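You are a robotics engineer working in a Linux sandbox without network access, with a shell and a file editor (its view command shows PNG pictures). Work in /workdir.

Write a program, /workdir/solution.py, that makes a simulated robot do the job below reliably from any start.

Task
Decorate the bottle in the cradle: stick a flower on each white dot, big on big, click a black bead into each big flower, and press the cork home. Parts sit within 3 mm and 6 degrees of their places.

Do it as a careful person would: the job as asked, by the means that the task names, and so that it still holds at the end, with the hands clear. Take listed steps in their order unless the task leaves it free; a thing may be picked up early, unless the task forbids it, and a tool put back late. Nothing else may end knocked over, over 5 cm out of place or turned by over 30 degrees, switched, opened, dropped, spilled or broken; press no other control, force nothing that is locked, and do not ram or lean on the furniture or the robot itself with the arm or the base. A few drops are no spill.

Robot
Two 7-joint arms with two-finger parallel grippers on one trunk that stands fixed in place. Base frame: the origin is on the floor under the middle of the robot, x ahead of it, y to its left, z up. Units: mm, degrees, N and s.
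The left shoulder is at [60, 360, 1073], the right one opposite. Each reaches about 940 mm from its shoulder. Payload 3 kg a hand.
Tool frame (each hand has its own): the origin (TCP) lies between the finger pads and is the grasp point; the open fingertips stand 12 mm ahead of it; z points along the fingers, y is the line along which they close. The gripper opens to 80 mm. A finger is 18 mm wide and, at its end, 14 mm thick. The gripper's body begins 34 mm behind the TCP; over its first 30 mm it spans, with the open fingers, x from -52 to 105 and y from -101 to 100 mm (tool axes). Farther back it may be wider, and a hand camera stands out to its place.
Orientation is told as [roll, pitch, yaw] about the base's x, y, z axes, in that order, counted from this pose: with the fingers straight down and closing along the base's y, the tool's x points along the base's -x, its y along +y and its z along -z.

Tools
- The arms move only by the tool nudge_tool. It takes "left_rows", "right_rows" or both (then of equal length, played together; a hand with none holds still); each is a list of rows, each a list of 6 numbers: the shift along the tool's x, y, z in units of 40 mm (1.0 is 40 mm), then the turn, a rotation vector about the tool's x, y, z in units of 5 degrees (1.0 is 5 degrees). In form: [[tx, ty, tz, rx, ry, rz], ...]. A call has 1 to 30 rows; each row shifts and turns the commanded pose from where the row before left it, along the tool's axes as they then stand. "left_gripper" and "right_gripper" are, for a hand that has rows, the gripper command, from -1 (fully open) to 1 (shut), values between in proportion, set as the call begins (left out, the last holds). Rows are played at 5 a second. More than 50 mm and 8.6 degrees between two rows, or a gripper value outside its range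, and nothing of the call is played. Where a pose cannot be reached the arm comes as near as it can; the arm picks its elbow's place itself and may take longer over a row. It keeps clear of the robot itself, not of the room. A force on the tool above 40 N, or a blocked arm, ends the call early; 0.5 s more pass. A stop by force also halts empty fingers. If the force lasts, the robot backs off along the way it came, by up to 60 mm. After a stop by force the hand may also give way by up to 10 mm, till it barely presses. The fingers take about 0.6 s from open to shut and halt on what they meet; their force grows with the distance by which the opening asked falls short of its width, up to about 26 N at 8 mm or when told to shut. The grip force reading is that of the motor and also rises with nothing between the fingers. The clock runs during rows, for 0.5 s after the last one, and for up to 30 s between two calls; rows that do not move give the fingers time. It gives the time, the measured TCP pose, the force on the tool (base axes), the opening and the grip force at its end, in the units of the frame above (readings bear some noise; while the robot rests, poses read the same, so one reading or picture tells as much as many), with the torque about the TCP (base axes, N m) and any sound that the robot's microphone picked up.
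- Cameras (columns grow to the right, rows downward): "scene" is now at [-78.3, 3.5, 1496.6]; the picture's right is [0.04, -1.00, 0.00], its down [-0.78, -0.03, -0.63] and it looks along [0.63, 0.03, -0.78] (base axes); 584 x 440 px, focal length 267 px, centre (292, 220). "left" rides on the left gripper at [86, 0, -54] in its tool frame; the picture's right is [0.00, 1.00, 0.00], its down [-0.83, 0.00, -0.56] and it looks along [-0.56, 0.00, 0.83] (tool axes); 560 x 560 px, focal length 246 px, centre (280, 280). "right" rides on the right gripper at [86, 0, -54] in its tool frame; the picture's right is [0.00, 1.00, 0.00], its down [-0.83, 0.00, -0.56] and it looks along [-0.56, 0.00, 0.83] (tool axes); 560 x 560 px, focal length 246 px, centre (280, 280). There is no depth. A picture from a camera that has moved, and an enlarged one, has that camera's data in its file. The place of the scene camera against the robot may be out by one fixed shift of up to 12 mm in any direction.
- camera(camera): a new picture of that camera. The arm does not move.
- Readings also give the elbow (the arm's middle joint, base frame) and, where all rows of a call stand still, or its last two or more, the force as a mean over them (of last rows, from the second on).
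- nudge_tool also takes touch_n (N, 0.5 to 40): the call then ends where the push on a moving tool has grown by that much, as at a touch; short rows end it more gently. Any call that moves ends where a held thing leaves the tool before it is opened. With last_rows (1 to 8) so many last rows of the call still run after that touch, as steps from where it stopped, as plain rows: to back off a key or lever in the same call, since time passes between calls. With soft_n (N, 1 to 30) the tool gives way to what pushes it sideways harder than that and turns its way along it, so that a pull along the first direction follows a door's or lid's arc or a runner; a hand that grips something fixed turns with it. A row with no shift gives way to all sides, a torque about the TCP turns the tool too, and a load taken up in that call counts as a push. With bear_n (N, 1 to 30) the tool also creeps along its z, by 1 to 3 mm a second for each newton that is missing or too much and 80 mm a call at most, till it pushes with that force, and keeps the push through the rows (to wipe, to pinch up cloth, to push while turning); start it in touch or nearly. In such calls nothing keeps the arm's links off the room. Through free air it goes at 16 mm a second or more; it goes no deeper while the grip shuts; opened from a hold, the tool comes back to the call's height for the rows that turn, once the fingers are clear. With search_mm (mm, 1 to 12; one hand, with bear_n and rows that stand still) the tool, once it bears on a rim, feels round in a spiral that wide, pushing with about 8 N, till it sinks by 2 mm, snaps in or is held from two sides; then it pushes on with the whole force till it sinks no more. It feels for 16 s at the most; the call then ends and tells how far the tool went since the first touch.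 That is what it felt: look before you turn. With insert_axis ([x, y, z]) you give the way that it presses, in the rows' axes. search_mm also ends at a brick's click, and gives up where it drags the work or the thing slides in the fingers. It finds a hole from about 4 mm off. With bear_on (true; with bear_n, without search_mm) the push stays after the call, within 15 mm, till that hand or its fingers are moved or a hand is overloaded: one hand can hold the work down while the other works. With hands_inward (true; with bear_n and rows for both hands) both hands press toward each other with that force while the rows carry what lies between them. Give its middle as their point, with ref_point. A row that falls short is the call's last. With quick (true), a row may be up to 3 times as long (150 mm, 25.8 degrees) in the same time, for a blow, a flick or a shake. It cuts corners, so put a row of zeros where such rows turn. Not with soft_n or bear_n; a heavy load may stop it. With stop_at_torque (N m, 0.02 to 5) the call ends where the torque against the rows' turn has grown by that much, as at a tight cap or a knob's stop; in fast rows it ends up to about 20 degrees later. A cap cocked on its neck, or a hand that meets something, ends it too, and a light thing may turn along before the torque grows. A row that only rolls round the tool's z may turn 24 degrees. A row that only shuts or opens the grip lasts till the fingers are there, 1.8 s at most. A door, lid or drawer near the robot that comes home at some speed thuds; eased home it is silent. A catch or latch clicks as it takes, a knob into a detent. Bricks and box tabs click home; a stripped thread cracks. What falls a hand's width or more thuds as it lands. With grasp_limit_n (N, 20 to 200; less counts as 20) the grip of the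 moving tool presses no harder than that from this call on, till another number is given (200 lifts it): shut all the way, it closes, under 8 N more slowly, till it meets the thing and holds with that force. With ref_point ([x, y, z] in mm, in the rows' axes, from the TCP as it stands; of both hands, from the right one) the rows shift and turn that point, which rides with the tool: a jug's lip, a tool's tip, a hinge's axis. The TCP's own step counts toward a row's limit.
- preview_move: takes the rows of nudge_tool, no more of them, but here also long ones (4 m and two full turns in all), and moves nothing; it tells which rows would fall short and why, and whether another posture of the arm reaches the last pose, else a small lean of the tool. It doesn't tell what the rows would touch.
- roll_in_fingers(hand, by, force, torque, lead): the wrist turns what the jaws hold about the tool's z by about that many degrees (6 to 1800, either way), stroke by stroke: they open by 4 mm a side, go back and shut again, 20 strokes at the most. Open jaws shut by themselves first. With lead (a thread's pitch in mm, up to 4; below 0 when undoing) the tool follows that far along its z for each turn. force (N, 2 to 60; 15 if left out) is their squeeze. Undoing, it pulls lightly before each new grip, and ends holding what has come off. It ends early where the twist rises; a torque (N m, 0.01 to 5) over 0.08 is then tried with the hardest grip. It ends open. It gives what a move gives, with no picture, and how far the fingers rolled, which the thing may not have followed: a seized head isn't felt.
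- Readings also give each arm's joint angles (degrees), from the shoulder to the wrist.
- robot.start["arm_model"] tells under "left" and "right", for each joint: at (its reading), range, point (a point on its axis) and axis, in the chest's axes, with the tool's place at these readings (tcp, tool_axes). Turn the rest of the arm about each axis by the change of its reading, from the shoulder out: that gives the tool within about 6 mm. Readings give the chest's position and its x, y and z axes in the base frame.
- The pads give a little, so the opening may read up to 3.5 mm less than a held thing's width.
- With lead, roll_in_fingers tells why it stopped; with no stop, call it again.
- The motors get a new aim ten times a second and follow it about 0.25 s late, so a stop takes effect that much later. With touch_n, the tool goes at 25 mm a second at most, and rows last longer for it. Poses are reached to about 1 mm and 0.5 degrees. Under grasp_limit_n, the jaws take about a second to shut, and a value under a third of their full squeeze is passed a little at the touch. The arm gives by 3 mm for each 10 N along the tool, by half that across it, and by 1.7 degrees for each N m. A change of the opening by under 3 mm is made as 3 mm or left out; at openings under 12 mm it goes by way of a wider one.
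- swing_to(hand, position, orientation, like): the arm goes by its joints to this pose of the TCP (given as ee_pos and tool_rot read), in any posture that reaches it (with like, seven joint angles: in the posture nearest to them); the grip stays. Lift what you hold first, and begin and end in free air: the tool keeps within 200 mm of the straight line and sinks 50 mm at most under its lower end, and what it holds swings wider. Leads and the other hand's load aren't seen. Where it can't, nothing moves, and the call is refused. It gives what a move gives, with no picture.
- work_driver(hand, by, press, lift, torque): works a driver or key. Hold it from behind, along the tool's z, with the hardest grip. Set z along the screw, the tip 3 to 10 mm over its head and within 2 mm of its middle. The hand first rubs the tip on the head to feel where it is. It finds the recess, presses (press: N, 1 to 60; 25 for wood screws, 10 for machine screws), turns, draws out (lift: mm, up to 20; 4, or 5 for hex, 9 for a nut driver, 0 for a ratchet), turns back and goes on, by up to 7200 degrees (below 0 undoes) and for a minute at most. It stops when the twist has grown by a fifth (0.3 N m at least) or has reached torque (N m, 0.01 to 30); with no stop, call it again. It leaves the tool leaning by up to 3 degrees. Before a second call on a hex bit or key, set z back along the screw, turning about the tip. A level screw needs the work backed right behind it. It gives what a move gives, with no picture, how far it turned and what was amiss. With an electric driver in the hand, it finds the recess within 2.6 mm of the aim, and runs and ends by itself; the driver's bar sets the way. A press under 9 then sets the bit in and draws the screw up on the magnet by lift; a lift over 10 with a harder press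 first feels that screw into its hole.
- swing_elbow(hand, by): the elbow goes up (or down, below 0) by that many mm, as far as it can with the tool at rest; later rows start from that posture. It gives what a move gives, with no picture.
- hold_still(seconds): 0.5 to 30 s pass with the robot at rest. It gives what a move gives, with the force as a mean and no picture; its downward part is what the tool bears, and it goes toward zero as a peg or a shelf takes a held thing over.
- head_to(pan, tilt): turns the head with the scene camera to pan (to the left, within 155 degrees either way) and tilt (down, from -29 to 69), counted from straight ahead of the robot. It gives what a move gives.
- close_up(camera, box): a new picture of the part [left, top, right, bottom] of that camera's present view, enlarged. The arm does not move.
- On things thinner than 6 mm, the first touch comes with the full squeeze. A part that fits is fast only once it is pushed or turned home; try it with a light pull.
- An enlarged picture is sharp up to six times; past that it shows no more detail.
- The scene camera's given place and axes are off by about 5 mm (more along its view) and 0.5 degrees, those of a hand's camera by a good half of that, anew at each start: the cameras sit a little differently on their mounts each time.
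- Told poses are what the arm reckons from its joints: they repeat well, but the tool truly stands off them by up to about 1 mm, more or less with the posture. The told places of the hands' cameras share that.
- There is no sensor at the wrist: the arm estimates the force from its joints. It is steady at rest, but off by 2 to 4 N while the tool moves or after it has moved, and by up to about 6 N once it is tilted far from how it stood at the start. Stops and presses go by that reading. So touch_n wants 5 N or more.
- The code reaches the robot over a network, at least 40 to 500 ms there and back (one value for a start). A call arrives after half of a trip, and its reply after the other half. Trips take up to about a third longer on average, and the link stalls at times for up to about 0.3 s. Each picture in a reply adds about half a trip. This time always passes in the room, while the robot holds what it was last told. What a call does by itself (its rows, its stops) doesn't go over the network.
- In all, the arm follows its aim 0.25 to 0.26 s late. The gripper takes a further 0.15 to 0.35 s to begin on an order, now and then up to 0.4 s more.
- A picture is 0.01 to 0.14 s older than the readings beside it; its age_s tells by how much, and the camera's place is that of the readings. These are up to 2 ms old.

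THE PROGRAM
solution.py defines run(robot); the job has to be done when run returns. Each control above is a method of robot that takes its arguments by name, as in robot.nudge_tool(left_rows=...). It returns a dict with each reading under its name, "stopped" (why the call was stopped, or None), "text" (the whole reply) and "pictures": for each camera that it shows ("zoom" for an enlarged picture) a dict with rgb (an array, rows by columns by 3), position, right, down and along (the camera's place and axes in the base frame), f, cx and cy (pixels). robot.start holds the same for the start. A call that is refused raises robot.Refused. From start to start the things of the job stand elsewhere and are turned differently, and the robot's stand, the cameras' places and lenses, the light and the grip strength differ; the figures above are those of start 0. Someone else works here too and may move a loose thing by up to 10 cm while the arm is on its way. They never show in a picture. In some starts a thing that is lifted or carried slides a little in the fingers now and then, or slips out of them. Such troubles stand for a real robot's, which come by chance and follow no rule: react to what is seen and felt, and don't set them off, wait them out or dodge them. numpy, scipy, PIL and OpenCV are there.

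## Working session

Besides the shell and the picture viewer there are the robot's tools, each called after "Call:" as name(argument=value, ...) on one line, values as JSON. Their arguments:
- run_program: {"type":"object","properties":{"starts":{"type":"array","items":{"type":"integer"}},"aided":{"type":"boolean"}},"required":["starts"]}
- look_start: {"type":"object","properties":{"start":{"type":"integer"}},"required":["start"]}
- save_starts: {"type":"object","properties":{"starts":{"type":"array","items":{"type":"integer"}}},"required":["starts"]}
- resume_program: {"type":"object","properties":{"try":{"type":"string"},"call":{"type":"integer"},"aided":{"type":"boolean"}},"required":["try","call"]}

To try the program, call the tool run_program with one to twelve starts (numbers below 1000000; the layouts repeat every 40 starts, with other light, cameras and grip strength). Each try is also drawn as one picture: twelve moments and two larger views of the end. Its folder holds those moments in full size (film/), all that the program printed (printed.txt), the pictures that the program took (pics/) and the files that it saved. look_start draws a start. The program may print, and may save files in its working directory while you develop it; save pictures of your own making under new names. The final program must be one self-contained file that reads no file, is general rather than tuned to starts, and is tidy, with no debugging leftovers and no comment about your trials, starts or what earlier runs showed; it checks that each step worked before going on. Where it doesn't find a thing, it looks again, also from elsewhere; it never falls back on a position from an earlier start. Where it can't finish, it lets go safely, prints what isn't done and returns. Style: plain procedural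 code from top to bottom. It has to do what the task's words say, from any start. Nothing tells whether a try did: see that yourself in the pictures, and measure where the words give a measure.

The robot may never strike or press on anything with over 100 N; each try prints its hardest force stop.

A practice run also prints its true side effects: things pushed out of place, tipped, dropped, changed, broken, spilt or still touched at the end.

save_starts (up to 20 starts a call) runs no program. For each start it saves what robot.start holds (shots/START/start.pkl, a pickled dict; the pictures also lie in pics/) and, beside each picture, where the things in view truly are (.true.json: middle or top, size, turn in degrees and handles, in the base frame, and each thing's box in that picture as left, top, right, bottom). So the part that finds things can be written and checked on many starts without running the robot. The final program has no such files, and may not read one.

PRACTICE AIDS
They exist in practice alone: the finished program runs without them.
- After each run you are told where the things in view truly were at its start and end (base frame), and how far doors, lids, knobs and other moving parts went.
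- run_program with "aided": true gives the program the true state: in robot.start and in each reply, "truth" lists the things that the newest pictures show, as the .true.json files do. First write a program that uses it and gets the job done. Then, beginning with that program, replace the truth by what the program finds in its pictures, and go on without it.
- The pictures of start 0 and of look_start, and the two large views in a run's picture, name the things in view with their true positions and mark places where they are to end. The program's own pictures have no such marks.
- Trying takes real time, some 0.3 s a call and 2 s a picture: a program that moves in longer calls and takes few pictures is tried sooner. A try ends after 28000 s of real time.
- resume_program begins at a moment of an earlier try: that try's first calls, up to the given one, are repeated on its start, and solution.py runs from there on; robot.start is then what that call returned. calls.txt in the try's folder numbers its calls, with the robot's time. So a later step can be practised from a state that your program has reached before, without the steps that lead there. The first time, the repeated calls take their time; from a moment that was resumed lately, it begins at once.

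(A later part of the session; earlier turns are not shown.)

Call:
run_program(starts=[20,19,40,23,25,26], aided=true)

```text
start 20: the program ran to its end; ended at 1105 s after 693 calls; force stops 0; side effects: none; picture: runs/051_start20/film.png
truly, at the start (base frame, mm): big resin flower middle [764.0, -202.0, 775.0], turned -169.0 degrees; big resin flower middle [745.0, -92.0, 773.0], turned -152.0 degrees; big resin flower middle [586.0, -149.0, 773.0], turned 36.0 degrees; small resin flower middle [673.0, -245.0, 775.0], turned 179.0 degrees; small resin flower middle [699.0, -162.0, 775.0], turned 99.0 degrees; small resin flower middle [795.0, -327.0, 764.0], turned 117.0 degrees; centre bead middle [457.0, -134.0, 766.0], turned -121.0 degrees; bottle cork middle [408.0, 163.0, 785.0], turned -134.0 degrees; fan vanes middle [715.0, 404.0, 959.0], turned to 0.0 degrees (shut 0.0, open 180.0); test card middle [537.0, 269.0, 760.0], turned -40.0 degrees; fan middle [688.0, 448.0, 909.0], turned 31.0 degrees; banding wheel plate middle [785.0, 234.0, 809.0], turned to -0.0 degrees (shut 0.0, open 180.0); fan speed dial middle [721.0, 394.0, 807.0], turned to 0.0 degrees (shut 0.0, open 120.0); banding wheel middle [785.0, 234.0, 777.0], turned -45.0 degrees; stem-painted bottle middle [560.0, 6.0, 791.0], turned 45.0 degrees; flower project board middle [559.0, -35.0, 776.0], turned -45.0 degrees
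truly, at the end (base frame, mm): big resin flower middle [588.0, -35.0, 818.0], turned -169.0 degrees; big resin flower middle [587.0, 9.0, 818.0], turned -150.0 degrees; big resin flower middle [545.0, -12.0, 818.0], turned 78.0 degrees; small resin flower middle [601.0, -73.0, 818.0], turned 161.0 degrees; small resin flower middle [623.0, -21.0, 818.0], turned 149.0 degrees; small resin flower middle [633.0, -56.0, 818.0], turned 89.0 degrees; centre bead middle [587.0, 9.0, 825.0], turned 48.0 degrees; centre bead middle [545.0, -12.0, 825.0], turned -159.0 degrees; centre bead middle [588.0, -35.0, 825.0], turned -114.0 degrees; bottle cork middle [498.0, 67.0, 791.0], turned -135.0 degrees; stem-painted bottle middle [571.0, -7.0, 791.0], turned 45.0 degrees; flower project board middle [571.0, -47.0, 776.0], turned -45.0 degrees; test card middle [537.0, 269.0, 760.0], turned -40.0 degrees; banding wheel plate middle [785.0, 234.0, 809.0], turned to -0.0 degrees (shut 0.0, open 180.0); banding wheel middle [785.0, 234.0, 777.0], turned -45.0 degrees; money plant middle [860.0, 3.0, 842.0], turned -45.0 degrees
truly, parts that move: fan vanes turns from 0 (shut) to 180 (open) degrees: 0 at the start, 0 to 0 on the way, 0 at the end; banding wheel plate turns from 0 (shut) to 180 (open) degrees: -0 at the start, -0 to -0 on the way, -0 at the end; fan speed dial turns from 0 (shut) to 120 (open) degrees: 0 at the start, 0 to 0 on the way, 0 at the end; ink pad lid turns from 0 (shut) to 150 (open) degrees: -0 at the start, -0 to -0 on the way, -0 at the end

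start 19: the program ran to its end; ended at 1162 s after 700 calls; force stops 0; side effects: none; picture: runs/051_start19/film.png
truly, at the start (base frame, mm): big resin flower middle [617.0, -89.0, 775.0], turned -25.0 degrees; big resin flower middle [487.0, -32.0, 773.0], turned 42.0 degrees; big resin flower middle [654.0, -265.0, 773.0], turned -13.0 degrees; small resin flower middle [334.0, 41.0, 773.0], turned -37.0 degrees; small resin flower middle [681.0, -47.0, 774.0], turned -157.0 degrees; small resin flower middle [478.0, -138.0, 764.0], turned -139.0 degrees; centre bead middle [447.0, -122.0, 766.0], turned -106.0 degrees; bottle cork middle [373.0, 199.0, 785.0], turned -134.0 degrees; fan vanes middle [680.0, 439.0, 959.0], turned to 0.0 degrees (shut 0.0, open 180.0); banding wheel plate middle [749.0, 269.0, 809.0], turned to -0.0 degrees (shut 0.0, open 180.0); money plant middle [825.0, 39.0, 842.0], turned -45.0 degrees; banding wheel middle [749.0, 269.0, 777.0], turned -45.0 degrees; fan speed dial middle [686.0, 429.0, 807.0], turned to 0.0 degrees (shut 0.0, open 120.0); fan middle [653.0, 484.0, 909.0], turned 31.0 degrees; stem-painted bottle middle [525.0, 41.0, 791.0], turned 45.0 degrees; plant jar middle [805.0, 39.0, 804.0], turned -45.0 degrees
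truly, at the end (base frame, mm): big resin flower middle [551.0, 46.0, 818.0], turned -24.0 degrees; big resin flower middle [509.0, 26.0, 818.0], turned 42.0 degrees; big resin flower middle [552.0, 2.0, 818.0], turned 9.0 degrees; small resin flower middle [596.0, -19.0, 818.0], turned -22.0 degrees; small resin flower middle [586.0, 16.0, 818.0], turned -156.0 degrees; small resin flower middle [564.0, -36.0, 818.0], turned -122.0 degrees; centre bead middle [552.0, 2.0, 825.0], turned -173.0 degrees; centre bead middle [509.0, 26.0, 825.0], turned 135.0 degrees; centre bead middle [551.0, 46.0, 825.0], turned 51.0 degrees; bottle cork middle [462.0, 105.0, 791.0], turned -135.0 degrees; stem-painted bottle middle [535.0, 31.0, 791.0], turned 45.0 degrees; flower project board middle [537.0, -12.0, 776.0], turned -45.0 degrees; test card middle [502.0, 304.0, 760.0], turned -40.0 degrees; banding wheel plate middle [749.0, 269.0, 809.0], turned to -0.0 degrees (shut 0.0, open 180.0); banding wheel middle [749.0, 269.0, 777.0], turned -45.0 degrees; money plant middle [825.0, 39.0, 842.0], turned -45.0 degrees
truly, parts that move: fan vanes turns from 0 (shut) to 180 (open) degrees: 0 at the start, 0 to 0 on the way, 0 at the end; banding wheel plate turns from 0 (shut) to 180 (open) degrees: -0 at the start, -0 to -0 on the way, -0 at the end; fan speed dial turns from 0 (shut) to 120 (open) degrees: 0 at the start, 0 to 0 on the way, 0 at the end; ink pad lid turns from 0 (shut) to 150 (open) degrees: -0 at the start, -0 to -0 on the way, -0 at the end

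start 40: the program ran to its end; ended at 1034 s after 693 calls; force stops 0; side effects: none; picture: runs/051_start40/film.png
truly, at the start (base frame, mm): big resin flower middle [434.0, 65.0, 773.0], turned -110.0 degrees; big resin flower middle [834.0, -210.0, 764.0], turned -100.0 degrees; big resin flower middle [586.0, -82.0, 773.0], turned 13.0 degrees; small resin flower middle [520.0, 219.0, 773.0], turned -60.0 degrees; small resin flower middle [628.0, -184.0, 773.0], turned 162.0 degrees; small resin flower middle [747.0, -103.0, 775.0], turned 62.0 degrees; centre bead middle [475.0, 232.0, 775.0], turned -119.0 degrees; centre bead middle [486.0, -60.0, 775.0], turned 107.0 degrees; bottle cork middle [408.0, 234.0, 785.0], turned -134.0 degrees; fan vanes middle [715.0, 474.0, 959.0], turned to 0.0 degrees (shut 0.0, open 180.0); test card middle [537.0, 340.0, 760.0], turned -40.0 degrees; banding wheel plate middle [785.0, 304.0, 809.0], turned to -0.0 degrees (shut 0.0, open 180.0); fan middle [688.0, 519.0, 909.0], turned 31.0 degrees; stem-painted bottle middle [560.0, 76.0, 791.0], turned 45.0 degrees; fan speed dial middle [721.0, 464.0, 807.0], turned to 0.0 degrees (shut 0.0, open 120.0); banding wheel middle [785.0, 304.0, 777.0], turned -45.0 degrees
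truly, at the end (base frame, mm): big resin flower middle [544.0, 62.0, 818.0], turned -108.0 degrees; big resin flower middle [586.0, 38.0, 818.0], turned -110.0 degrees; big resin flower middle [586.0, 83.0, 818.0], turned 36.0 degrees; small resin flower middle [622.0, 53.0, 818.0], turned -60.0 degrees; small resin flower middle [631.0, 17.0, 818.0], turned 157.0 degrees; small resin flower middle [598.0, 2.0, 818.0], turned -161.0 degrees; centre bead middle [544.0, 62.0, 825.0], turned 168.0 degrees; centre bead middle [586.0, 83.0, 825.0], turned 74.0 degrees; centre bead middle [586.0, 38.0, 825.0], turned -148.0 degrees; bottle cork middle [496.0, 141.0, 791.0], turned -135.0 degrees; stem-painted bottle middle [570.0, 67.0, 791.0], turned 45.0 degrees; flower project board middle [571.0, 25.0, 776.0], turned -45.0 degrees; test card middle [537.0, 340.0, 760.0], turned -40.0 degrees; banding wheel plate middle [785.0, 304.0, 809.0], turned to -0.0 degrees (shut 0.0, open 180.0); banding wheel middle [785.0, 304.0, 777.0], turned -45.0 degrees; money plant middle [860.0, 74.0, 842.0], turned -45.0 degrees
truly, parts that move: fan vanes turns from 0 (shut) to 180 (open) degrees: 0 at the start, 0 to 0 on the way, 0 at the end; banding wheel plate turns from 0 (shut) to 180 (open) degrees: -0 at the start, -0 to -0 on the way, -0 at the end; fan speed dial turns from 0 (shut) to 120 (open) degrees: 0 at the start, 0 to 0 on the way, 0 at the end; ink pad lid turns from 0 (shut) to 150 (open) degrees: -0 at the start, -0 to -0 on the way, -0 at the end

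start 23: the program ran to its end; ended at 1150 s after 675 calls; force stops 0; side effects: none; picture: runs/051_start23/film.png
truly, at the start (base frame, mm): big resin flower middle [409.0, -98.0, 773.0], turned -121.0 degrees; big resin flower middle [445.0, -217.0, 775.0], turned 167.0 degrees; big resin flower middle [405.0, -25.0, 773.0], turned 43.0 degrees; small resin flower middle [484.0, -174.0, 775.0], turned 113.0 degrees; small resin flower middle [611.0, -204.0, 773.0], turned -79.0 degrees; small resin flower middle [518.0, -81.0, 773.0], turned 81.0 degrees; centre bead middle [455.0, -9.0, 775.0], turned -49.0 degrees; centre bead middle [404.0, 81.0, 775.0], turned 40.0 degrees; centre bead middle [592.0, 192.0, 775.0], turned 49.0 degrees; bottle cork middle [554.0, 276.0, 785.0], turned -180.0 degrees; stem-painted bottle middle [550.0, 57.0, 791.0], turned 0.0 degrees; flower project board middle [520.0, 30.0, 776.0], turned -90.0 degrees; money plant middle [761.0, -156.0, 842.0], turned -90.0 degrees; test card middle [720.0, 260.0, 760.0], turned -85.0 degrees; flowered bottle middle [795.0, -287.0, 782.0], turned 15.0 degrees; plant jar middle [746.0, -142.0, 804.0], turned -90.0 degrees
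truly, at the end (base frame, mm): big resin flower middle [571.0, 40.0, 818.0], turned -100.0 degrees; big resin flower middle [540.0, 8.0, 818.0], turned 168.0 degrees; big resin flower middle [528.0, 56.0, 818.0], turned 41.0 degrees; small resin flower middle [522.0, -25.0, 818.0], turned 113.0 degrees; small resin flower middle [554.0, -37.0, 818.0], turned -73.0 degrees; small resin flower middle [574.0, -8.0, 818.0], turned 106.0 degrees; centre bead middle [571.0, 40.0, 825.0], turned 93.0 degrees; centre bead middle [540.0, 8.0, 825.0], turned 123.0 degrees; centre bead middle [528.0, 56.0, 825.0], turned 133.0 degrees; bottle cork middle [550.0, 145.0, 791.0], turned 179.0 degrees; stem-painted bottle middle [548.0, 41.0, 791.0], turned -1.0 degrees; flower project board middle [520.0, 12.0, 776.0], turned -90.0 degrees; test card middle [720.0, 260.0, 760.0], turned -85.0 degrees; banding wheel plate middle [870.0, 60.0, 809.0], turned to -0.0 degrees (shut 0.0, open 180.0); banding wheel middle [870.0, 60.0, 777.0], turned -90.0 degrees; money plant middle [761.0, -156.0, 842.0], turned -90.0 degrees
truly, parts that move: banding wheel plate turns from 0 (shut) to 180 (open) degrees: -0 at the start, -0 to -0 on the way, -0 at the end; fan vanes turns from 0 (shut) to 180 (open) degrees: 0 at the start, 0 to 0 on the way, 0 at the end; fan speed dial turns from 0 (shut) to 120 (open) degrees: 0 at the start, 0 to 0 on the way, 0 at the end

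start 25: the program ran to its end; ended at 1167 s after 799 calls; force stops 0; side effects: none; picture: runs/051_start25/film.png
truly, at the start (base frame, mm): big resin flower middle [533.0, -193.0, 769.0], turned 30.0 degrees; big resin flower middle [835.0, -321.0, 764.0], turned 171.0 degrees; big resin flower middle [703.0, -311.0, 773.0], turned -125.0 degrees; small resin flower middle [576.0, -162.0, 773.0], turned 160.0 degrees; small resin flower middle [611.0, -220.0, 773.0], turned 149.0 degrees; small resin flower middle [821.0, -184.0, 774.0], turned 54.0 degrees; centre bead middle [328.0, 1.0, 768.0], turned -111.0 degrees; centre bead middle [503.0, 157.0, 775.0], turned -97.0 degrees; centre bead middle [449.0, 50.0, 775.0], turned -39.0 degrees; bottle cork middle [444.0, 128.0, 785.0], turned -134.0 degrees; stem-painted bottle middle [596.0, -30.0, 791.0], turned 45.0 degrees; test card middle [573.0, 234.0, 760.0], turned -40.0 degrees; flower project board middle [594.0, -70.0, 776.0], turned -45.0 degrees; fan vanes middle [751.0, 368.0, 959.0], turned to 0.0 degrees (shut 0.0, open 180.0); banding wheel plate middle [820.0, 198.0, 809.0], turned to -0.0 degrees (shut 0.0, open 180.0); banding wheel middle [820.0, 198.0, 777.0], turned -45.0 degrees
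truly, at the end (base frame, mm): big resin flower middle [584.0, -47.0, 818.0], turned 150.0 degrees; big resin flower middle [626.0, -70.0, 818.0], turned -175.0 degrees; big resin flower middle [625.0, -27.0, 818.0], turned -108.0 degrees; small resin flower middle [661.0, -58.0, 818.0], turned 161.0 degrees; small resin flower middle [639.0, -110.0, 818.0], turned 161.0 degrees; small resin flower middle [671.0, -94.0, 818.0], turned 53.0 degrees; centre bead middle [584.0, -47.0, 825.0], turned -18.0 degrees; centre bead middle [626.0, -70.0, 825.0], turned -126.0 degrees; centre bead middle [625.0, -27.0, 825.0], turned -132.0 degrees; bottle cork middle [537.0, 31.0, 791.0], turned -135.0 degrees; stem-painted bottle middle [610.0, -43.0, 791.0], turned 45.0 degrees; flower project board middle [609.0, -86.0, 776.0], turned -45.0 degrees; test card middle [573.0, 234.0, 760.0], turned -40.0 degrees; banding wheel plate middle [820.0, 198.0, 809.0], turned to -0.0 degrees (shut 0.0, open 180.0); banding wheel middle [820.0, 198.0, 777.0], turned -45.0 degrees; money plant middle [896.0, -32.0, 842.0], turned -45.0 degrees
truly, parts that move: fan vanes turns from 0 (shut) to 180 (open) degrees: 0 at the start, 0 to 0 on the way, 0 at the end; banding wheel plate turns from 0 (shut) to 180 (open) degrees: -0 at the start, -0 to -0 on the way, -0 at the end; ink pad lid turns from 0 (shut) to 150 (open) degrees: -0 at the start, -0 to -0 on the way, -0 at the end; fan speed dial turns from 0 (shut) to 120 (open) degrees: 0 at the start, 0 to 0 on the way, 0 at the end

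start 26: the program ran to its end; ended at 1141 s after 788 calls; force stops 0; side effects: none; picture: runs/051_start26/film.png
truly, at the start (base frame, mm): big resin flower middle [752.0, -344.0, 774.0], turned 125.0 degrees; big resin flower middle [605.0, -195.0, 773.0], turned -40.0 degrees; big resin flower middle [832.0, -161.0, 773.0], turned 176.0 degrees; small resin flower middle [496.0, -129.0, 773.0], turned -153.0 degrees; small resin flower middle [706.0, -309.0, 773.0], turned -61.0 degrees; small resin flower middle [721.0, -185.0, 774.0], turned 96.0 degrees; centre bead middle [462.0, 145.0, 775.0], turned -133.0 degrees; centre bead middle [647.0, 22.0, 775.0], turned 102.0 degrees; centre bead middle [720.0, -230.0, 776.0], turned 75.0 degrees; bottle cork middle [479.0, 93.0, 785.0], turned -134.0 degrees; test card middle [608.0, 198.0, 760.0], turned -40.0 degrees; stem-painted bottle middle [631.0, -65.0, 791.0], turned 45.0 degrees; flower project board middle [629.0, -106.0, 776.0], turned -45.0 degrees
truly, at the end (base frame, mm): big resin flower middle [662.0, -109.0, 818.0], turned -167.0 degrees; big resin flower middle [620.0, -86.0, 818.0], turned -43.0 degrees; big resin flower middle [661.0, -65.0, 818.0], turned 174.0 degrees; small resin flower middle [672.0, -147.0, 818.0], turned -104.0 degrees; small resin flower middle [706.0, -131.0, 818.0], turned -36.0 degrees; small resin flower middle [696.0, -95.0, 818.0], turned 113.0 degrees; centre bead middle [620.0, -86.0, 825.0], turned -143.0 degrees; centre bead middle [661.0, -65.0, 825.0], turned 159.0 degrees; centre bead middle [662.0, -109.0, 825.0], turned -122.0 degrees; bottle cork middle [572.0, -6.0, 791.0], turned 45.0 degrees; stem-painted bottle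 middle [645.0, -81.0, 791.0], turned 45.0 degrees; flower project board middle [649.0, -125.0, 776.0], turned -45.0 degrees; test card middle [608.0, 198.0, 760.0], turned -40.0 degrees; banding wheel plate middle [856.0, 163.0, 809.0], turned to -0.0 degrees (shut 0.0, open 180.0); money plant middle [931.0, -67.0, 842.0], turned -45.0 degrees; banding wheel middle [856.0, 163.0, 777.0], turned -45.0 degrees
truly, parts that move: ink pad lid turns from 0 (shut) to 150 (open) degrees: -0 at the start, -0 to -0 on the way, -0 at the end; banding wheel plate turns from 0 (shut) to 180 (open) degrees: -0 at the start, -0 to -0 on the way, -0 at the end; fan vanes turns from 0 (shut) to 180 (open) degrees: 0 at the start, 0 to 0 on the way, 0 at the end; fan speed dial turns from 0 (shut) to 120 (open) degrees: 0 at the start, 0 to 0 on the way, 0 at the end
```

```bash
cd /workdir; for d in runs/051_*; do echo $d; grep -v "^  \|^Trace\|^Refused" $d/out.txt | cut -c1-330; grep "rough" $d/log.txt; done
```

```text
runs/051_start19
left felt 791.1 bench [524.3  41.2 791.1]
right felt 790.9 bench [525.2  41.1 790.8]
closer small 0.39
slid small [ 0.4 -0.7] by [-0.6 -0.4] home 1 after small
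swing left [ 116   58 -151  151   25   84  -50] away False
closer small 0.40
swing left [-137   76  138  148  -41  100   22] away False
swing right [-140   73  139  148  -40   97   19] away False
HOME 1111111111 tries [1, 1, 1, 2, 3, 2, 2, 2, 2, 1] real 1259
FINAL bi 0.7 z26 t0, bi 0.5 z26 t0, bi 1.0 z26 t0, sm 0.1 z26 t0, sm 1.4 z26 t0, sm 1.3 z26 t0, be 1.0 z34 t0, be 0.5 z34 t0, be 0.7 z34 t0, cork [-104.     0.3    0. ] t90 y180
TILT None None [62, 62, 62, 62, 62, 62, 28] big v23 HELD, big v-21 HELD, big v-8 HELD, small v8 HELD, small v26 HELD, small v-26 HELD
left rough [527.7  43.5 795.5] 3.152719626965901
right rough [525.9  38.9 789.8] 2.4078133565639446
runs/051_start20
left felt 790.2 bench [560.    6.8 790.2]
right felt 790.7 bench [559.2   6.2 790.7]
! fill: the hole of the flower is not where it was
swing left [-138   73  138  148  -40   98   20] away False
HOME 1111111111 tries [1, 1, 1, 2, 2, 2, 3, 2, 2, 1] real 1184
FINAL bi 0.3 z26 t0, bi 2.1 z26 t0, bi 1.6 z26 t0, sm 0.7 z26 t0, sm 1.8 z26 t0, sm 0.9 z26 t0, be 2.1 z34 t0, be 1.6 z34 t0, be 0.3 z34 t0, cork [-103.9   -0.7    0. ] t90 y180
TILT None None [62, 62, 62, 62, 62, 62, 28] big v-8 HELD, big v21 HELD, big v-23 HELD, small v-26 HELD, small v25 HELD, small v8 HELD
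left rough [560.4   6.4 788.6] 0.9028254748629337
right rough [559.6   6.9 793.5] 1.4716134811309625
runs/051_start23
left felt 790.8 bench [549.8  58.6 790.8]
right felt 791.1 bench [550.4  58.3 791.1]
slid small [0.4 0.5] by [ 0.2 -0.7] home 1 after own
HOME 1111111111 tries [1, 1, 1, 2, 3, 2, 2, 2, 2, 1] real 1244
FINAL bi 0.4 z26 t0, bi 0.5 z26 t0, bi 0.9 z26 t0, sm 0.9 z26 t0, sm 1.2 z26 t0, sm 1.4 z26 t0, be 0.4 z34 t0, be 0.5 z34 t0, be 0.9 z34 t0, cork [-105.    0.    0.] t90 y180
TILT None None [62, 62, 62, 62, 62, 62, 28] big v23 HELD, big v-7 HELD, big v-21 HELD, small v-25 HELD, small v8 HELD, small v27 HELD
left rough [549.9  58.8 791.8] 0.899172390225095
right rough [550.3  60.5 789.9] 1.6613708398293
runs/051_start25
left felt 790.9 bench [595.2 -30.  790.9]
right felt 790.7 bench [594.5 -29.4 790.7]
! fill: the flower did not stay on the middle of its dot
off big [ 3.5 -1.4] by False home 0 after own
slid small [ 1.4 -0.7] by [-0.3 -0.8] home 1 after own
off big [ 1.  -2.8] by [ 0.5 -2.2] home 1 after bead
swing left [ 114   59 -150  151   26   85  -51] away False
HOME 1111111111 tries [1, 1, 1, 2, 3, 2, 2, 2, 2, 1] real 1322
FINAL bi 2.0 z26 t0, bi 1.4 z26 t0, bi 2.4 z27 t0, sm 2.3 z26 t0, sm 0.7 z26 t0, sm 0.9 z26 t0, be 2.0 z34 t0, be 1.4 z34 t0, be 2.4 z34 t0, cork [-104.7   -0.     0. ] t90 y180
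TILT None None [61, 61, 61, 61, 61, 61, 29] big v-22 HELD, big v-8 HELD, big v21 HELD, small v25 HELD, small v-26 HELD, small v8 HELD
left rough [594.  -28.6 794.2] 1.5141838286828602
right rough [596.  -30.3 790.1] 1.4420495512463385
runs/051_start26
left felt 790.8 bench [630.4 -65.5 790.8]
right felt 791.5 bench [630.8 -64.  791.4]
off small [1.2 1.9] by [ 0.2 -0. ] home 1 after bead
slid small [-0.3 -1.4] by [-0.5 -0.7] home 1 after own
swing right [-132   79  137  147  -44  103   25] away False
HOME 1111111111 tries [1, 1, 1, 2, 5, 2, 2, 2, 2, 2] real 1299
FINAL bi 1.2 z27 t0, bi 0.4 z26 t0, bi 2.1 z26 t0, sm 2.1 z26 t0, sm 1.3 z26 t0, sm 1.3 z26 t0, be 0.4 z34 t0, be 2.1 z34 t0, be 1.2 z34 t0, cork [-104.7   -0.     0. ] t90 y0
TILT None None [58, 58, 58, 58, 58, 58, 32] big v-8 HELD, big v-21 HELD, big v21 HELD, small v-28 HELD, small v7 HELD, small v26 HELD
left rough [629.9 -66.  786.9] 1.1381960666466435
right rough [630.3 -63.4 792.4] 1.8021815306285955
runs/051_start40
left felt 790.9 bench [559.2  77.1 790.9]
right felt 790.5 bench [559.3  76.4 790.5]
HOME 1111111111 tries [1, 1, 1, 2, 2, 2, 2, 2, 2, 1] real 1142
FINAL bi 0.6 z27 t0, bi 1.2 z26 t0, bi 0.7 z26 t0, sm 0.4 z26 t0, sm 0.9 z26 t0, sm 0.3 z26 t0, be 0.6 z34 t0, be 0.7 z34 t0, be 1.2 z34 t0, cork [-104.7    1.4    0. ] t90 y180
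TILT None None [61, 61, 61, 61, 61, 61, 29] big v-22 HELD, big v-8 HELD, big v23 HELD, small v27 HELD, small v8 HELD, small v-25 HELD
left rough [560.6  77.9 790. ] 1.5043697792141995
right rough [561.   78.  790.4] 2.579174820036311
```

```bash
cd /workdir; for s in 26 20; do sed -n '/SEAT cork/,$p' runs/051_start$s/log.txt | grep -v " seat p" | cut -c1-170 | head -50; done; echo; sed -n '/SEAT cork/,$p' runs/049_start22/log.txt | grep -v " seat p" | cut -c1-170 | head -40
```

```text
SEAT cork [-103.    0.   -0.] try 0 t 1160
  fit p134 cork [-227    6   -6] tilt 90 m 0.87 err [ 0.1 -0.5  0. ] tt 90
  plan left [473  98 787   0   0 -45] op 37 cost 1.7 c [0. 0. 2.]
  hover p136 cork [-227    6   -6] tilt 90 m 0.86 err [ 0.4 -0.1 -0.2] tt 90
   at grip [ 0.  -0.3  0.6 -0.3  0.  -0.2]
  held p137 cork [-145    0    6] tilt 90 m 0.75 err [-0.6  0.1  0. ] tt 90 c [-0.1 -0.3  2.1] d [-0.3 -0.3 -0.5] dang 0.4
   brace [ 726. -161.  789.    0.   30.  -45.]
  held p138 cork [-145    0    6] tilt 89 m 0.80 err [ 0.  -0.8  0.2] tt 90 c [-0.1 -0.4  2.3] d [ 0.1 -0.1  0.1] dang 0.9
   in [-6.9  0.5 -0.2] [-0.2 -2.5  0.4]
     push 0.0 [546.1  20.  792.9] [-1.4 -1.  -0.7] False
     push 3.2 [547.7  17.1 792.5] [-1.9 -1.1  0.9] False
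     push 6.0 [550.1  15.5 792.9] [-2.7 -0.5  0.2] False
     push 7.4 [550.9  14.3 792.8] [-5.9  4.   1.4] False
     push 9.7 [552.6  12.8 792.7] [-6.4  5.1  0.2] False
     push 11.4 [553.8  11.6 792.6] [-10.6   7.7   1. ] False
     push 12.8 [554.9  10.7 792.7] [-12.7  10.4   1.9] False
     push 15.8 [557.    8.5 792.7] [-14.   10.9   3. ] False
   SOUND heard: snap snap
     push 0.0 [557.9   7.4 792.8] [-17.5  15.9   3.8] True
   SOUND heard: pop pop
   parked right [ 33 -67 -38 149 -35  92  14]
swing right [ 33 -67 -38 149 -35  92  14] away False
   swung right [-10 -50 -11 152  -9  78 -15] [ 330. -480. 1130.   -0.    0.   -0.]
  check p139 [ 7.1 -0.   0. ] yaw -0.0 misfit 0.31 paint 0.99 left [ 29  36  21  89 -48  65 -70]
   TRUE bottle [0.7 0.1 0.2] tilt 90 yaw 45.0
SEAT cork [-102.    0.   -0.] try 1 t 1240
   brace [ 731. -166.  789.    0.   30.  -45.]
   press pose [ 5.377e+02  2.650e+01  7.967e+02 -7.000e-01  3.000e+01 -2.251e+02]
     push 0.0 [534.5  29.1 795.5] [0. 0. 0.] False
     push 2.8 [536.7  27.3 795.6] [ 0.  -0.1 -0.4] False
     push 5.6 [538.8  25.5 795.7] [-0.1  1.3  0.4] False
     push 7.0 [539.6  24.3 795.5] [-4.9  6.9  0.2] False
     push 9.4 [541.6  22.9 795.4] [-5.1  7.   0.2] False
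     push 11.3 [543.1  21.7 795.7] [-8.5 11.2  0. ] False
     push 13.2 [544.6  20.5 794.7] [-11.1  13.2  -0.6] False
   SOUND heard: snap snap
   give [ 3.5 -4.5  1. ] reached [546.4  19.2 794.5] [-12.8  13.6  -0.3]
   pressed 10.3 True
   parked right [-132   79  137  147  -44  103   25]
# swing right [-132   79  137  147  -44  103   25] away False
   swung right [-10 -50 -11 152  -9  78 -15] [ 330. -480. 1130.   -0.    0.    0.]
  check p140 [6.7 0.4 0. ] yaw -0.1 misfit 0.26 paint 1.00 left [  -8   33   45  113  -53   19 -147]
   TRUE bottle [0.4 0.4 0.2] tilt 90 yaw 45.0
   parked left [-35 -50   8 152   7  77 -31]
swing left [-35 -50   8 152   7  77 -31] away False
   swung left [ 12 -56 -27 151 -22  83  -1] [ 330.  480. 1130.    0.    0.    0.]
Done: every part is in its place.
# HOME 1111111111 tries [1, 1, 1, 2, 5, 2, 2, 2, 2, 2] real 1299
# FINAL bi 1.2 z27 t0, bi 0.4 z26 t0, bi 2.1 z26 t0, sm 2.1 z26 t0, sm 1.3 z26 t0, sm 1.3 z26 t0, be 0.4 z34 t0, be 2.1 z34 t0, be 1.2 z34 t0, cork [-104.7   -0.     0. ]
36.1 [581. -15. 791.  -0. -10. -45.] [582. -16. 791.  -0. -10. -45.]
SEAT cork [-103.   -0.   -0.] try 0 t 1102
  fit p123 cork [-226    5   -5] tilt 89 m 0.66 err [-0.8  0.9 -0.4] tt 90
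  plan left [403 170 786   0   0 -45] op 37 cost 2.3 c [0. 0. 2.]
  hover p125 cork [-227    5   -5] tilt 90 m 0.84 err [-1.2  0.9  0. ] tt 90
   at grip [ 0.3  0.1  0.6  0.   0.  -0.1]
  held p126 cork [-145    0    6] tilt 90 m 0.77 err [0.  0.9 0.1] tt 90 c [ 0.1 -0.1  2.5] d [-0.1 -0.1 -0.1] dang 0.5
   brace [657. -89. 784.   1.  45. -44.]
  held p127 cork [-145    0    6] tilt 90 m 0.74 err [-0.9  0.9  0.2] tt 90 c [ 0.1 -0.2  2.4] d [-0.  -0.1 -0. ] dang 0.1
   in [-6.  -0.1 -0. ] [ 1.2 -0.3  0.5]
     push 0.0 [475.4  90.2 792.6] [ 0.3 -0.9  0.8] False
     push 2.7 [477.2  88.2 792.6] [ 0.4 -0.8  0.9] False
     push 5.4 [478.9  86.1 792.9] [-0.7  0.9  1.7] False
     push 6.7 [480.   85.3 792.8] [-4.9  4.1  2.5] False
     push 8.4 [481.3  84.2 792.6] [-7.1  7.5  4.1] False
     push 10.6 [483.   82.8 792.8] [-8.8  9.   3.2] False
   SOUND heard: snap snap
     push 0.0 [484.1  81.6 793.2] [-10.6  10.5   4.6] True
     push 0.1 [484.2  81.6 793.1] [-9.2  7.6  2.6] True
   parked right [-10 -50 -11 152  -8  78 -16]
  check p128 [ 5.4 -0.1  0. ] yaw -0.1 misfit 0.32 paint 0.99 left [ 42  37   1  81 -18  87 -32]
   TRUE bottle [ 0.8 -0.4  0.8] tilt 90 yaw 45.0
   parked left [  9 -55 -25 151 -20  82  -3]
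Done: every part is in its place.
# HOME 1111111111 tries [1, 1, 1, 2, 2, 2, 3, 2, 2, 1] real 1184
# FINAL bi 0.3 z26 t0, bi 2.1 z26 t0, bi 1.6 z26 t0, sm 0.7 z26 t0, sm 1.8 z26 t0, sm 0.9 z26 t0, be 2.1 z34 t0, be 1.6 z34 t0, be 0.3 z34 t0, cork [-103.9   -0.7    0. ]
36.1 [506.  61. 792.   0. -10. -45.] [505.  61. 791.  -0. -10. -45.]
10 None 36.1 [507.  58. 824.   0.  -5. -45.] [508.  58. 825.   0.  -5. -45.] [-3.2  3.1 -1. ]
20 None 36.1 [515.  50. 858.  -0.   0. -45.] [516.  50. 858.   0.  -0. -45.] [-5.   6.   0.5]
30 None 36.3 [528.  38. 889.  -0.   5. -45.] [528.  38. 888.  -0.   5. -45.] [-4.7  5.3  2.3]
40 None 36.4 [543.  24. 917.   0.  10. -45.] [542.  24. 915.   0.  10. -45.] [-5.1  5.8  4.6]
50 None 36.6 [559.   7. 939.   0.  15. -45.] [560.   6. 938.   0.  15. -45.] [-5.8  9.   8. ]
60 None 36.8 [578. -12. 956.   0.  22. -45.] [580. -14. 957.  -0.  20. -45.] [-9.1 11.5  7.9]
# TILT None None [62, 62, 62, 62, 62, 62, 28] big v-8 HELD, big v21 HELD, big v-23 HELD, small v-26 HELD, small v25 HELD, small v8 HELD

SEAT cork [-102.    2.    0.] try 0 t 1368
   parked right [-14 -50  -8 152  -6  77 -18]
  fit p126 cork [-226    4   -6] tilt 90 m 0.90 err [-0.2 -0.2 -0.1] tt 90
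  plan left [403 239 787   0   0 -45] op 37 cost 3.3 c [0. 0. 2.]
  hover p128 cork [-226    4   -5] tilt 90 m 0.85 err [-0.5 -0.2  0.5] tt 90
   at grip [-0.1 -1.  -0.1  0.1  0.   0.1]
  held p129 cork [-144    1    6] tilt 90 m 0.72 err [-0.4 -0.7 -0. ] tt 90 c [ 0.1 -0.2  1.1] d [-0.5 -0.2 -0.7] dang 0.2
   brace [655. -19. 787.  -0.  30. -45.]
  held p130 cork [-144    1    6] tilt 90 m 0.74 err [-0.5 -0.7  0. ] tt 90 c [ 0.2 -0.1  1.2] d [0. 0. 0.] dang 0.0
   in [-6.7  1.1  0. ] [-0.6  0.3 -0.6]
     push 0.0 [478.1 162.  791.9] [-1.  -0.1 -2.1] False
     push 3.0 [479.7 159.3 792. ] [-1.5 -0.8 -2.1] False
     push 6.2 [481.8 156.9 792. ] [-0.4 -0.4 -0.3] False
     push 6.5 [482.1 156.8 791.9] [-6.1  3.7  1.6] False
     push 8.6 [483.5 155.3 791.9] [-8.3  7.1  1.7] False
     push 10.3 [484.7 154.1 791.9] [-11.1   9.6   2. ] False
   SOUND heard: snap snap
     push 0.0 [486.2 152.3 792.4] [-14.   10.5   5.7] True
     push 0.1 [486.2 152.2 792.3] [-7.7  4.6  1.7] True
     push 0.2 [486.2 152.  792.3] [-8.4  7.   2.4] True
   parked right [  0 -53 -18 152 -15  79  -9]
  check p131 [6.2 0.9 0. ] yaw -0.4 misfit 0.64 paint 0.99 left [ 42  34  -9  87  -8  87 -24]
   TRUE bottle [-0.3  0.7  0.3] tilt 90 yaw 45.0
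   parked left [ 13 -57 -28 151 -23  83   0]
Done: every part is in its place.
# HOME 1111111111 tries [1, 1, 1, 2, 2, 2, 2, 2, 4, 1] real 1473
# FINAL bi 2.0 z26 t0, bi 1.7 z26 t0, bi 1.4 z26 t0, sm 1.9 z26 t0, sm 1.4 z26 t0, sm 0.3 z26 t0, be 2.0 z34 t0, be 1.4 z34 t0, be 1.7 z34 t0, cork [-103.9    0.7    0. ]
36.0 [506. 132. 792.  -0. -10. -45.] [506. 132. 791.  -0. -10. -45.]
10 None 36.0 [508. 130. 824.   0.  -5. -45.] [509. 129. 825.   0.  -5. -45.] [-4.8  2.5 -1.2]
20 None 36.0 [516. 121. 859.   0.   0. -45.] [517. 121. 858.   0.  -0. -45.] [-6.8  3.   1.3]
30 None 36.0 [529. 110. 889.  -0.   5. -45.] [529. 109. 888.  -0.   5. -45.] [-8.   4.2  1.4]
40 None 36.2 [544.  95. 916.   0.  10. -45.] [543.  95. 915.   0.  10. -45.] [-6.8  5.   5.2]
50 None 36.5 [560.  78. 940.  -0.  15. -45.] [561.  77. 938.   0.  15. -45.] [-7.9  6.1  8.7]
60 None 36.5 [579.  58. 956.   0.  21. -45.] [581.  57. 957.  -0.  20. -45.] [-7.6  8.   8. ]
# TILT None None [61, 61, 61, 61, 61, 61, 29] big v-22 HELD, big v-9 HELD, big v22 HELD, small v7 HELD, small v26 HELD, small v-25 HELD
```

```bash
cd /workdir; for d in runs/051_*; do echo $d; grep " seat p" $d/log.txt | tail -10 | grep -v "bead\|cork" | sed 's/.*seat p[0-9]* //; s/tilt.*err/err/' | tr '\n' ';' | cut -c1-600; echo; done; grep -n -B8 -A3 "hole of the flower is not" runs/051_start20/log.txt | cut -c1-200 | head -30; grep -n -B22 -A12 "^# off big \[ 1. " runs/051_start25/log.txt | cut -c1-200
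```

```text
runs/051_start19
big [-14 -22  26] err [-0.3 -0.8 -0.1] tt 0 off [0.  0.2];big [ 1 22 26] err [ 0.4 -1.2  0. ] tt 0 off [ 0.5 -0.7];big [33 -8 26] err [ 0.5 -0.6  0.1] tt 0 off [1.1 0.2];small [48 25 26] err [ 0.1 -0.4  0.4] tt 0 off [ 0.8 -0.9];small [ 68 -28  26] err [ 0.8 -0.8  0.3] tt 0 off [ 1.3 -0.4];small [80  7 26] err [ 1.  -0.5  0.3] tt 0 off [0.8 0.7];

runs/051_start20
big [-15 -22  26] err [ 0.7  0.2 -1. ] tt 0 off [-0.8 -0.3];big [ 1 22 26] err [ 0.8  0.9 -0.9] tt 0 off [ 0.6 -0.9];big [32 -8 26] err [ 0.2  0.4 -0.7] tt 0 off [0.3 0.1];small [48 26 26] err [ 1.1  0.9 -0.5] tt 0 off [ 0.5 -0.7];small [ 68 -26  26] err [ 1.2  0.4 -0.6] tt 0 off [1.4 0.1];small [79  9 26] err [ 1.3  1.2 -0.5] tt 0 off [0.3 0.8];

runs/051_start23
big [-14 -21  26] err [ 0.4 -0.3 -0.5] tt 0 off [-0.1  0.8];big [ 1 23 26] err [ 0.4 -0.5 -0.3] tt 0 off [0.9 0. ];big [33 -8 26] err [-0.6 -0.5 -0.2] tt 0 off [1.2 0.1];small [49 27 26] err [-0.  -0.2  0.1] tt 0 off [ 1.8 -0. ];small [ 68 -26  26] err [-0.4 -0.8  0. ] tt 0 off [0.8 0.5];small [79  8 26] err [-0.1 -0.5  0.1] tt 0 off [0.3 0. ];

runs/051_start25
big [-15 -21  26] err [ 0.1  0.3 -0.2] tt 0 off [-1.2  0.5];big [ 0 22 26] err [-0.   0.4 -1.1] tt 0 off [-0.3 -1.5];big [32 -7 26] err [0.2 0.3 0.1] tt 0 off [-0.5  0.6];small [47 26 26] err [ 0.5 -0.3  0.3] tt 0 off [ 0.1 -1.5];small [ 68 -27  26] err [-0.2 -0.3  0.1] tt 0 off [ 1.4 -0.6];small [80  8 26] err [0.1 0.2 0.2] tt 0 off [ 0.5 -0.2];

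runs/051_start26
big [-14 -21  26] err [-0.2 -0.6 -0.4] tt 0 off [0.4 0.5];big [ 0 22 26] err [ 0.1  0.2 -0.4] tt 0 off [ 0.2 -1.1];big [32 -8 26] err [ 0.2 -0.4 -1.1] tt 0 off [ 0.  -0.3];small [46 26 26] err [-0.5 -0.4  0.1] tt 0 off [-0.6 -1. ];small [ 66 -28  26] err [ 0.1 -0.4  0.1] tt 0 off [-0.3 -1.4];small [79  7 26] err [-0.1  0.5  0.1] tt 0 off [ 0.3 -0.3];

runs/051_start40
big [-14 -22  26] err [-0.   0.3 -1.1] tt 0 off [0.2 0. ];big [ 1 23 26] err [-0.   0.7 -0.1] tt 0 off [ 0.7 -0.1];big [33 -9 26] err [-0.6  0.6  0.1] tt 0 off [ 0.8 -0.5];small [48 26 26] err [-0.1 -0.1  0.2] tt 0 off [ 0.7 -0.4];small [ 68 -27  26] err [-0.4 -0.4  0.2] tt 0 off [ 0.6 -0.1];small [81  8 26] err [ 0.8 -0.   0.3] tt 0 off [1.1 0.3];

226-SEAT bead [ 0. 24. 31.] try 0 t 641
227-  fit p79 bead [  26 -170  -25] tilt 87 m 0.71 err [-0.4 -0.4  0. ] tt 90
228-  plan left [ 462 -126  775    0   30   58] op 17 cost 7.7 c [ 2.6  0.  12.5]
229-   parked right [-19 -49  -4 152  -3  77 -21]
230-  hover p81 bead [  25 -170  -24] tilt 90 m 0.74 err [ 0.5  0.3 -0.3] tt 90
231-   at grip [ 0.4  0.2  0.5  0.2 -0.3  0.2]
232-  held p82 bead [13  4 58] tilt 0 m 0.54 err [-0.4  0.4  0.3] tt 0 c [ 2.9 -0.2 13.3] d [ 0.2 -0.2  0.2] dang 1.2
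233-  hole p83 big [-2 26 26] tilt 1 m 0.46 err [ 0.8  5.8 -1.5] tt 0 off [-0.67  0.49  0.  ] r 2.94 seen 0.5
234:the hole of the flower is not where it was
235:# ! fill: the hole of the flower is not where it was
236-   parked left [-138   73  138  148  -40   98   20]
237-# swing left [-138   73  138  148  -40   98   20] away False
238-   swung left [-24 -49   0 152   0  77 -24] [ 330.  480. 1130.    0.    0.   -0.]
270-   parked right [  0 -52 -18 151 -15  80  -9]
271-  fit p97 bead [-160  -44  -16] tilt 90 m 0.88 err [ 0.5 -0.2  0.2] tt 90
272-  via left [ 455   57  783    0  -10 -129] op 17 cost 3.3 c [-5.4 -0.   9.2]
273-  hover p99 bead [-160  -45  -16] tilt 90 m 0.83 err [-0.4 -0.9 -0.1] tt 90
274-   at grip [-0.1  0.5 -0.3  0.  -0.1  0.1]
275-  held p100 bead [ 30 -49  58] tilt 0 m 0.64 err [-0.1 -0.  -1.5] tt 0 c [-5.7 -0.3  8.8] d [-0.  -0.3 -0.1] dang 0.3
276-  hole p101 big [31 -7 26] tilt 1 m 0.62 err [-0.4 -0.1  0.3] tt 0 off [-0.64 -0.58  0.  ] r 2.8 seen 1.0
277-   in [-0.1 -0.6  0.2 -0.2  0.2 -0.4] [ 606.  -63.  833.    0.   80. -138.] height 0.7
278-   TRUE bead [ 1.  -0.9  4.2] tilt 1 yaw -129.0
279-   parked left [ 12 -56 -27 150 -22  83  -1]
280-  plan right [613 -58 834   0   0 -18] op 17 cost 2.2 c [0.  0.  7.7]
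281-  hover p104 bead [33 -8 36] tilt 0 m 0.73 err [-0.1 -0.6 -0.9] tt 0
282-   at grip [-0.8 -0.2  0.5 -0.1  0.2  0.1]
283-  held p105 bead [19 32 57] tilt 0 m 0.63 err [-0.1 -0.2 -0.4] tt 1 c [-0.8 -0.3  8.1] d [-0.1 -0.3 -0.1] dang 0.3
284-  hole p106 big [ 0 23 26] tilt 2 m 0.82 err [ 0.3 -0.2 -1. ] tt 0 off [-0.86  0.24  0.  ] r 2.84 seen 1.0
285-   in [ 0.4 -0.2  1.2  0.  -0.4  0.3] [609. -12. 834.  -0.   0. -18.] height 1.9
286-   TRUE bead [-0.3 -0.4  4.5] tilt 1 yaw -132.0
287-  check p108 [-1.1  0.6  0. ] yaw 0.4 misfit 0.34 paint 0.99 right [19 31  4 92 25 73 51]
288-   TRUE bottle [1.9 0.7 0.3] tilt 90 yaw 45.0
289-   seat p108 big [-16 -21  26] tilt 1 m 0.82 err [-0.8  0.  -0.1] tt 0 off [-1.2  0.5]
290-   seat p108 big [-2 22 26] tilt 2 m 0.77 err [-1.   0.5 -1.1] tt 0 off [-0.4 -1.5]
291-   seat p108 big [ 32 -10  26] tilt 0 m 0.80 err [-0.8 -0.   0.1] tt 0 off [ 1.  -2.8]
292:# off big [ 1.  -2.8] by [ 0.5 -2.2] home 1 after bead
293-   seat p108 small [46 27 26] tilt 1 m 0.62 err [-0.1  0.1  0.2] tt 0 off [ 0.2 -1.4]
294-   seat p108 small [ 68 -26  26] tilt 1 m 0.45 err [-0.4 -0.6  0.1] tt 0 off [ 1.7 -0.8]
295-   seat p108 small [79  9 26] tilt 1 m 0.52 err [-0.1  0.5  0.2] tt 0 off [ 0.8 -0.1]
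296-   seat p108 bead [-1 23 36] tilt 0 m 0.80 err [-0.4  0.5 -1.6] tt 0 off [0.5 0.3]
297-SEAT big [31. -7. 22.] try 2 t 856
298-  plan left [ 611  -59  825    0    0 -113] op 33 cost 2.8 c [-0.  -0.8  8.3]
299-   parked right [ 11 -55 -26 151 -21  82  -2]
300-  hover p110 big [ 32 -11  25] tilt 1 m 0.82 err [-0.4 -1.7 -0.8] tt 0
301-   at grip [ 0.3 -0.4  1.   0.   0.1  0.1]
302-  held p111 big [ 36 -28  49] tilt 2 m 0.88 err [-0.8 -1.6 -1. ] tt 1 c [-0.   0.2  8.9] d [-0.2  0.2 -0.3] dang 1.2
303-   dot [-0.1  0.2  0. ] 10.5 1.0
304-  contact p113 big [31 -6 26] tilt 1 m 0.74 err [ 0.3 -0.2 -0.7] tt 0 off [ 0.2 -0.3 -0.7 -0.1 -0.2  0.2] miss [ 1.2  0.6 -0. ]
```

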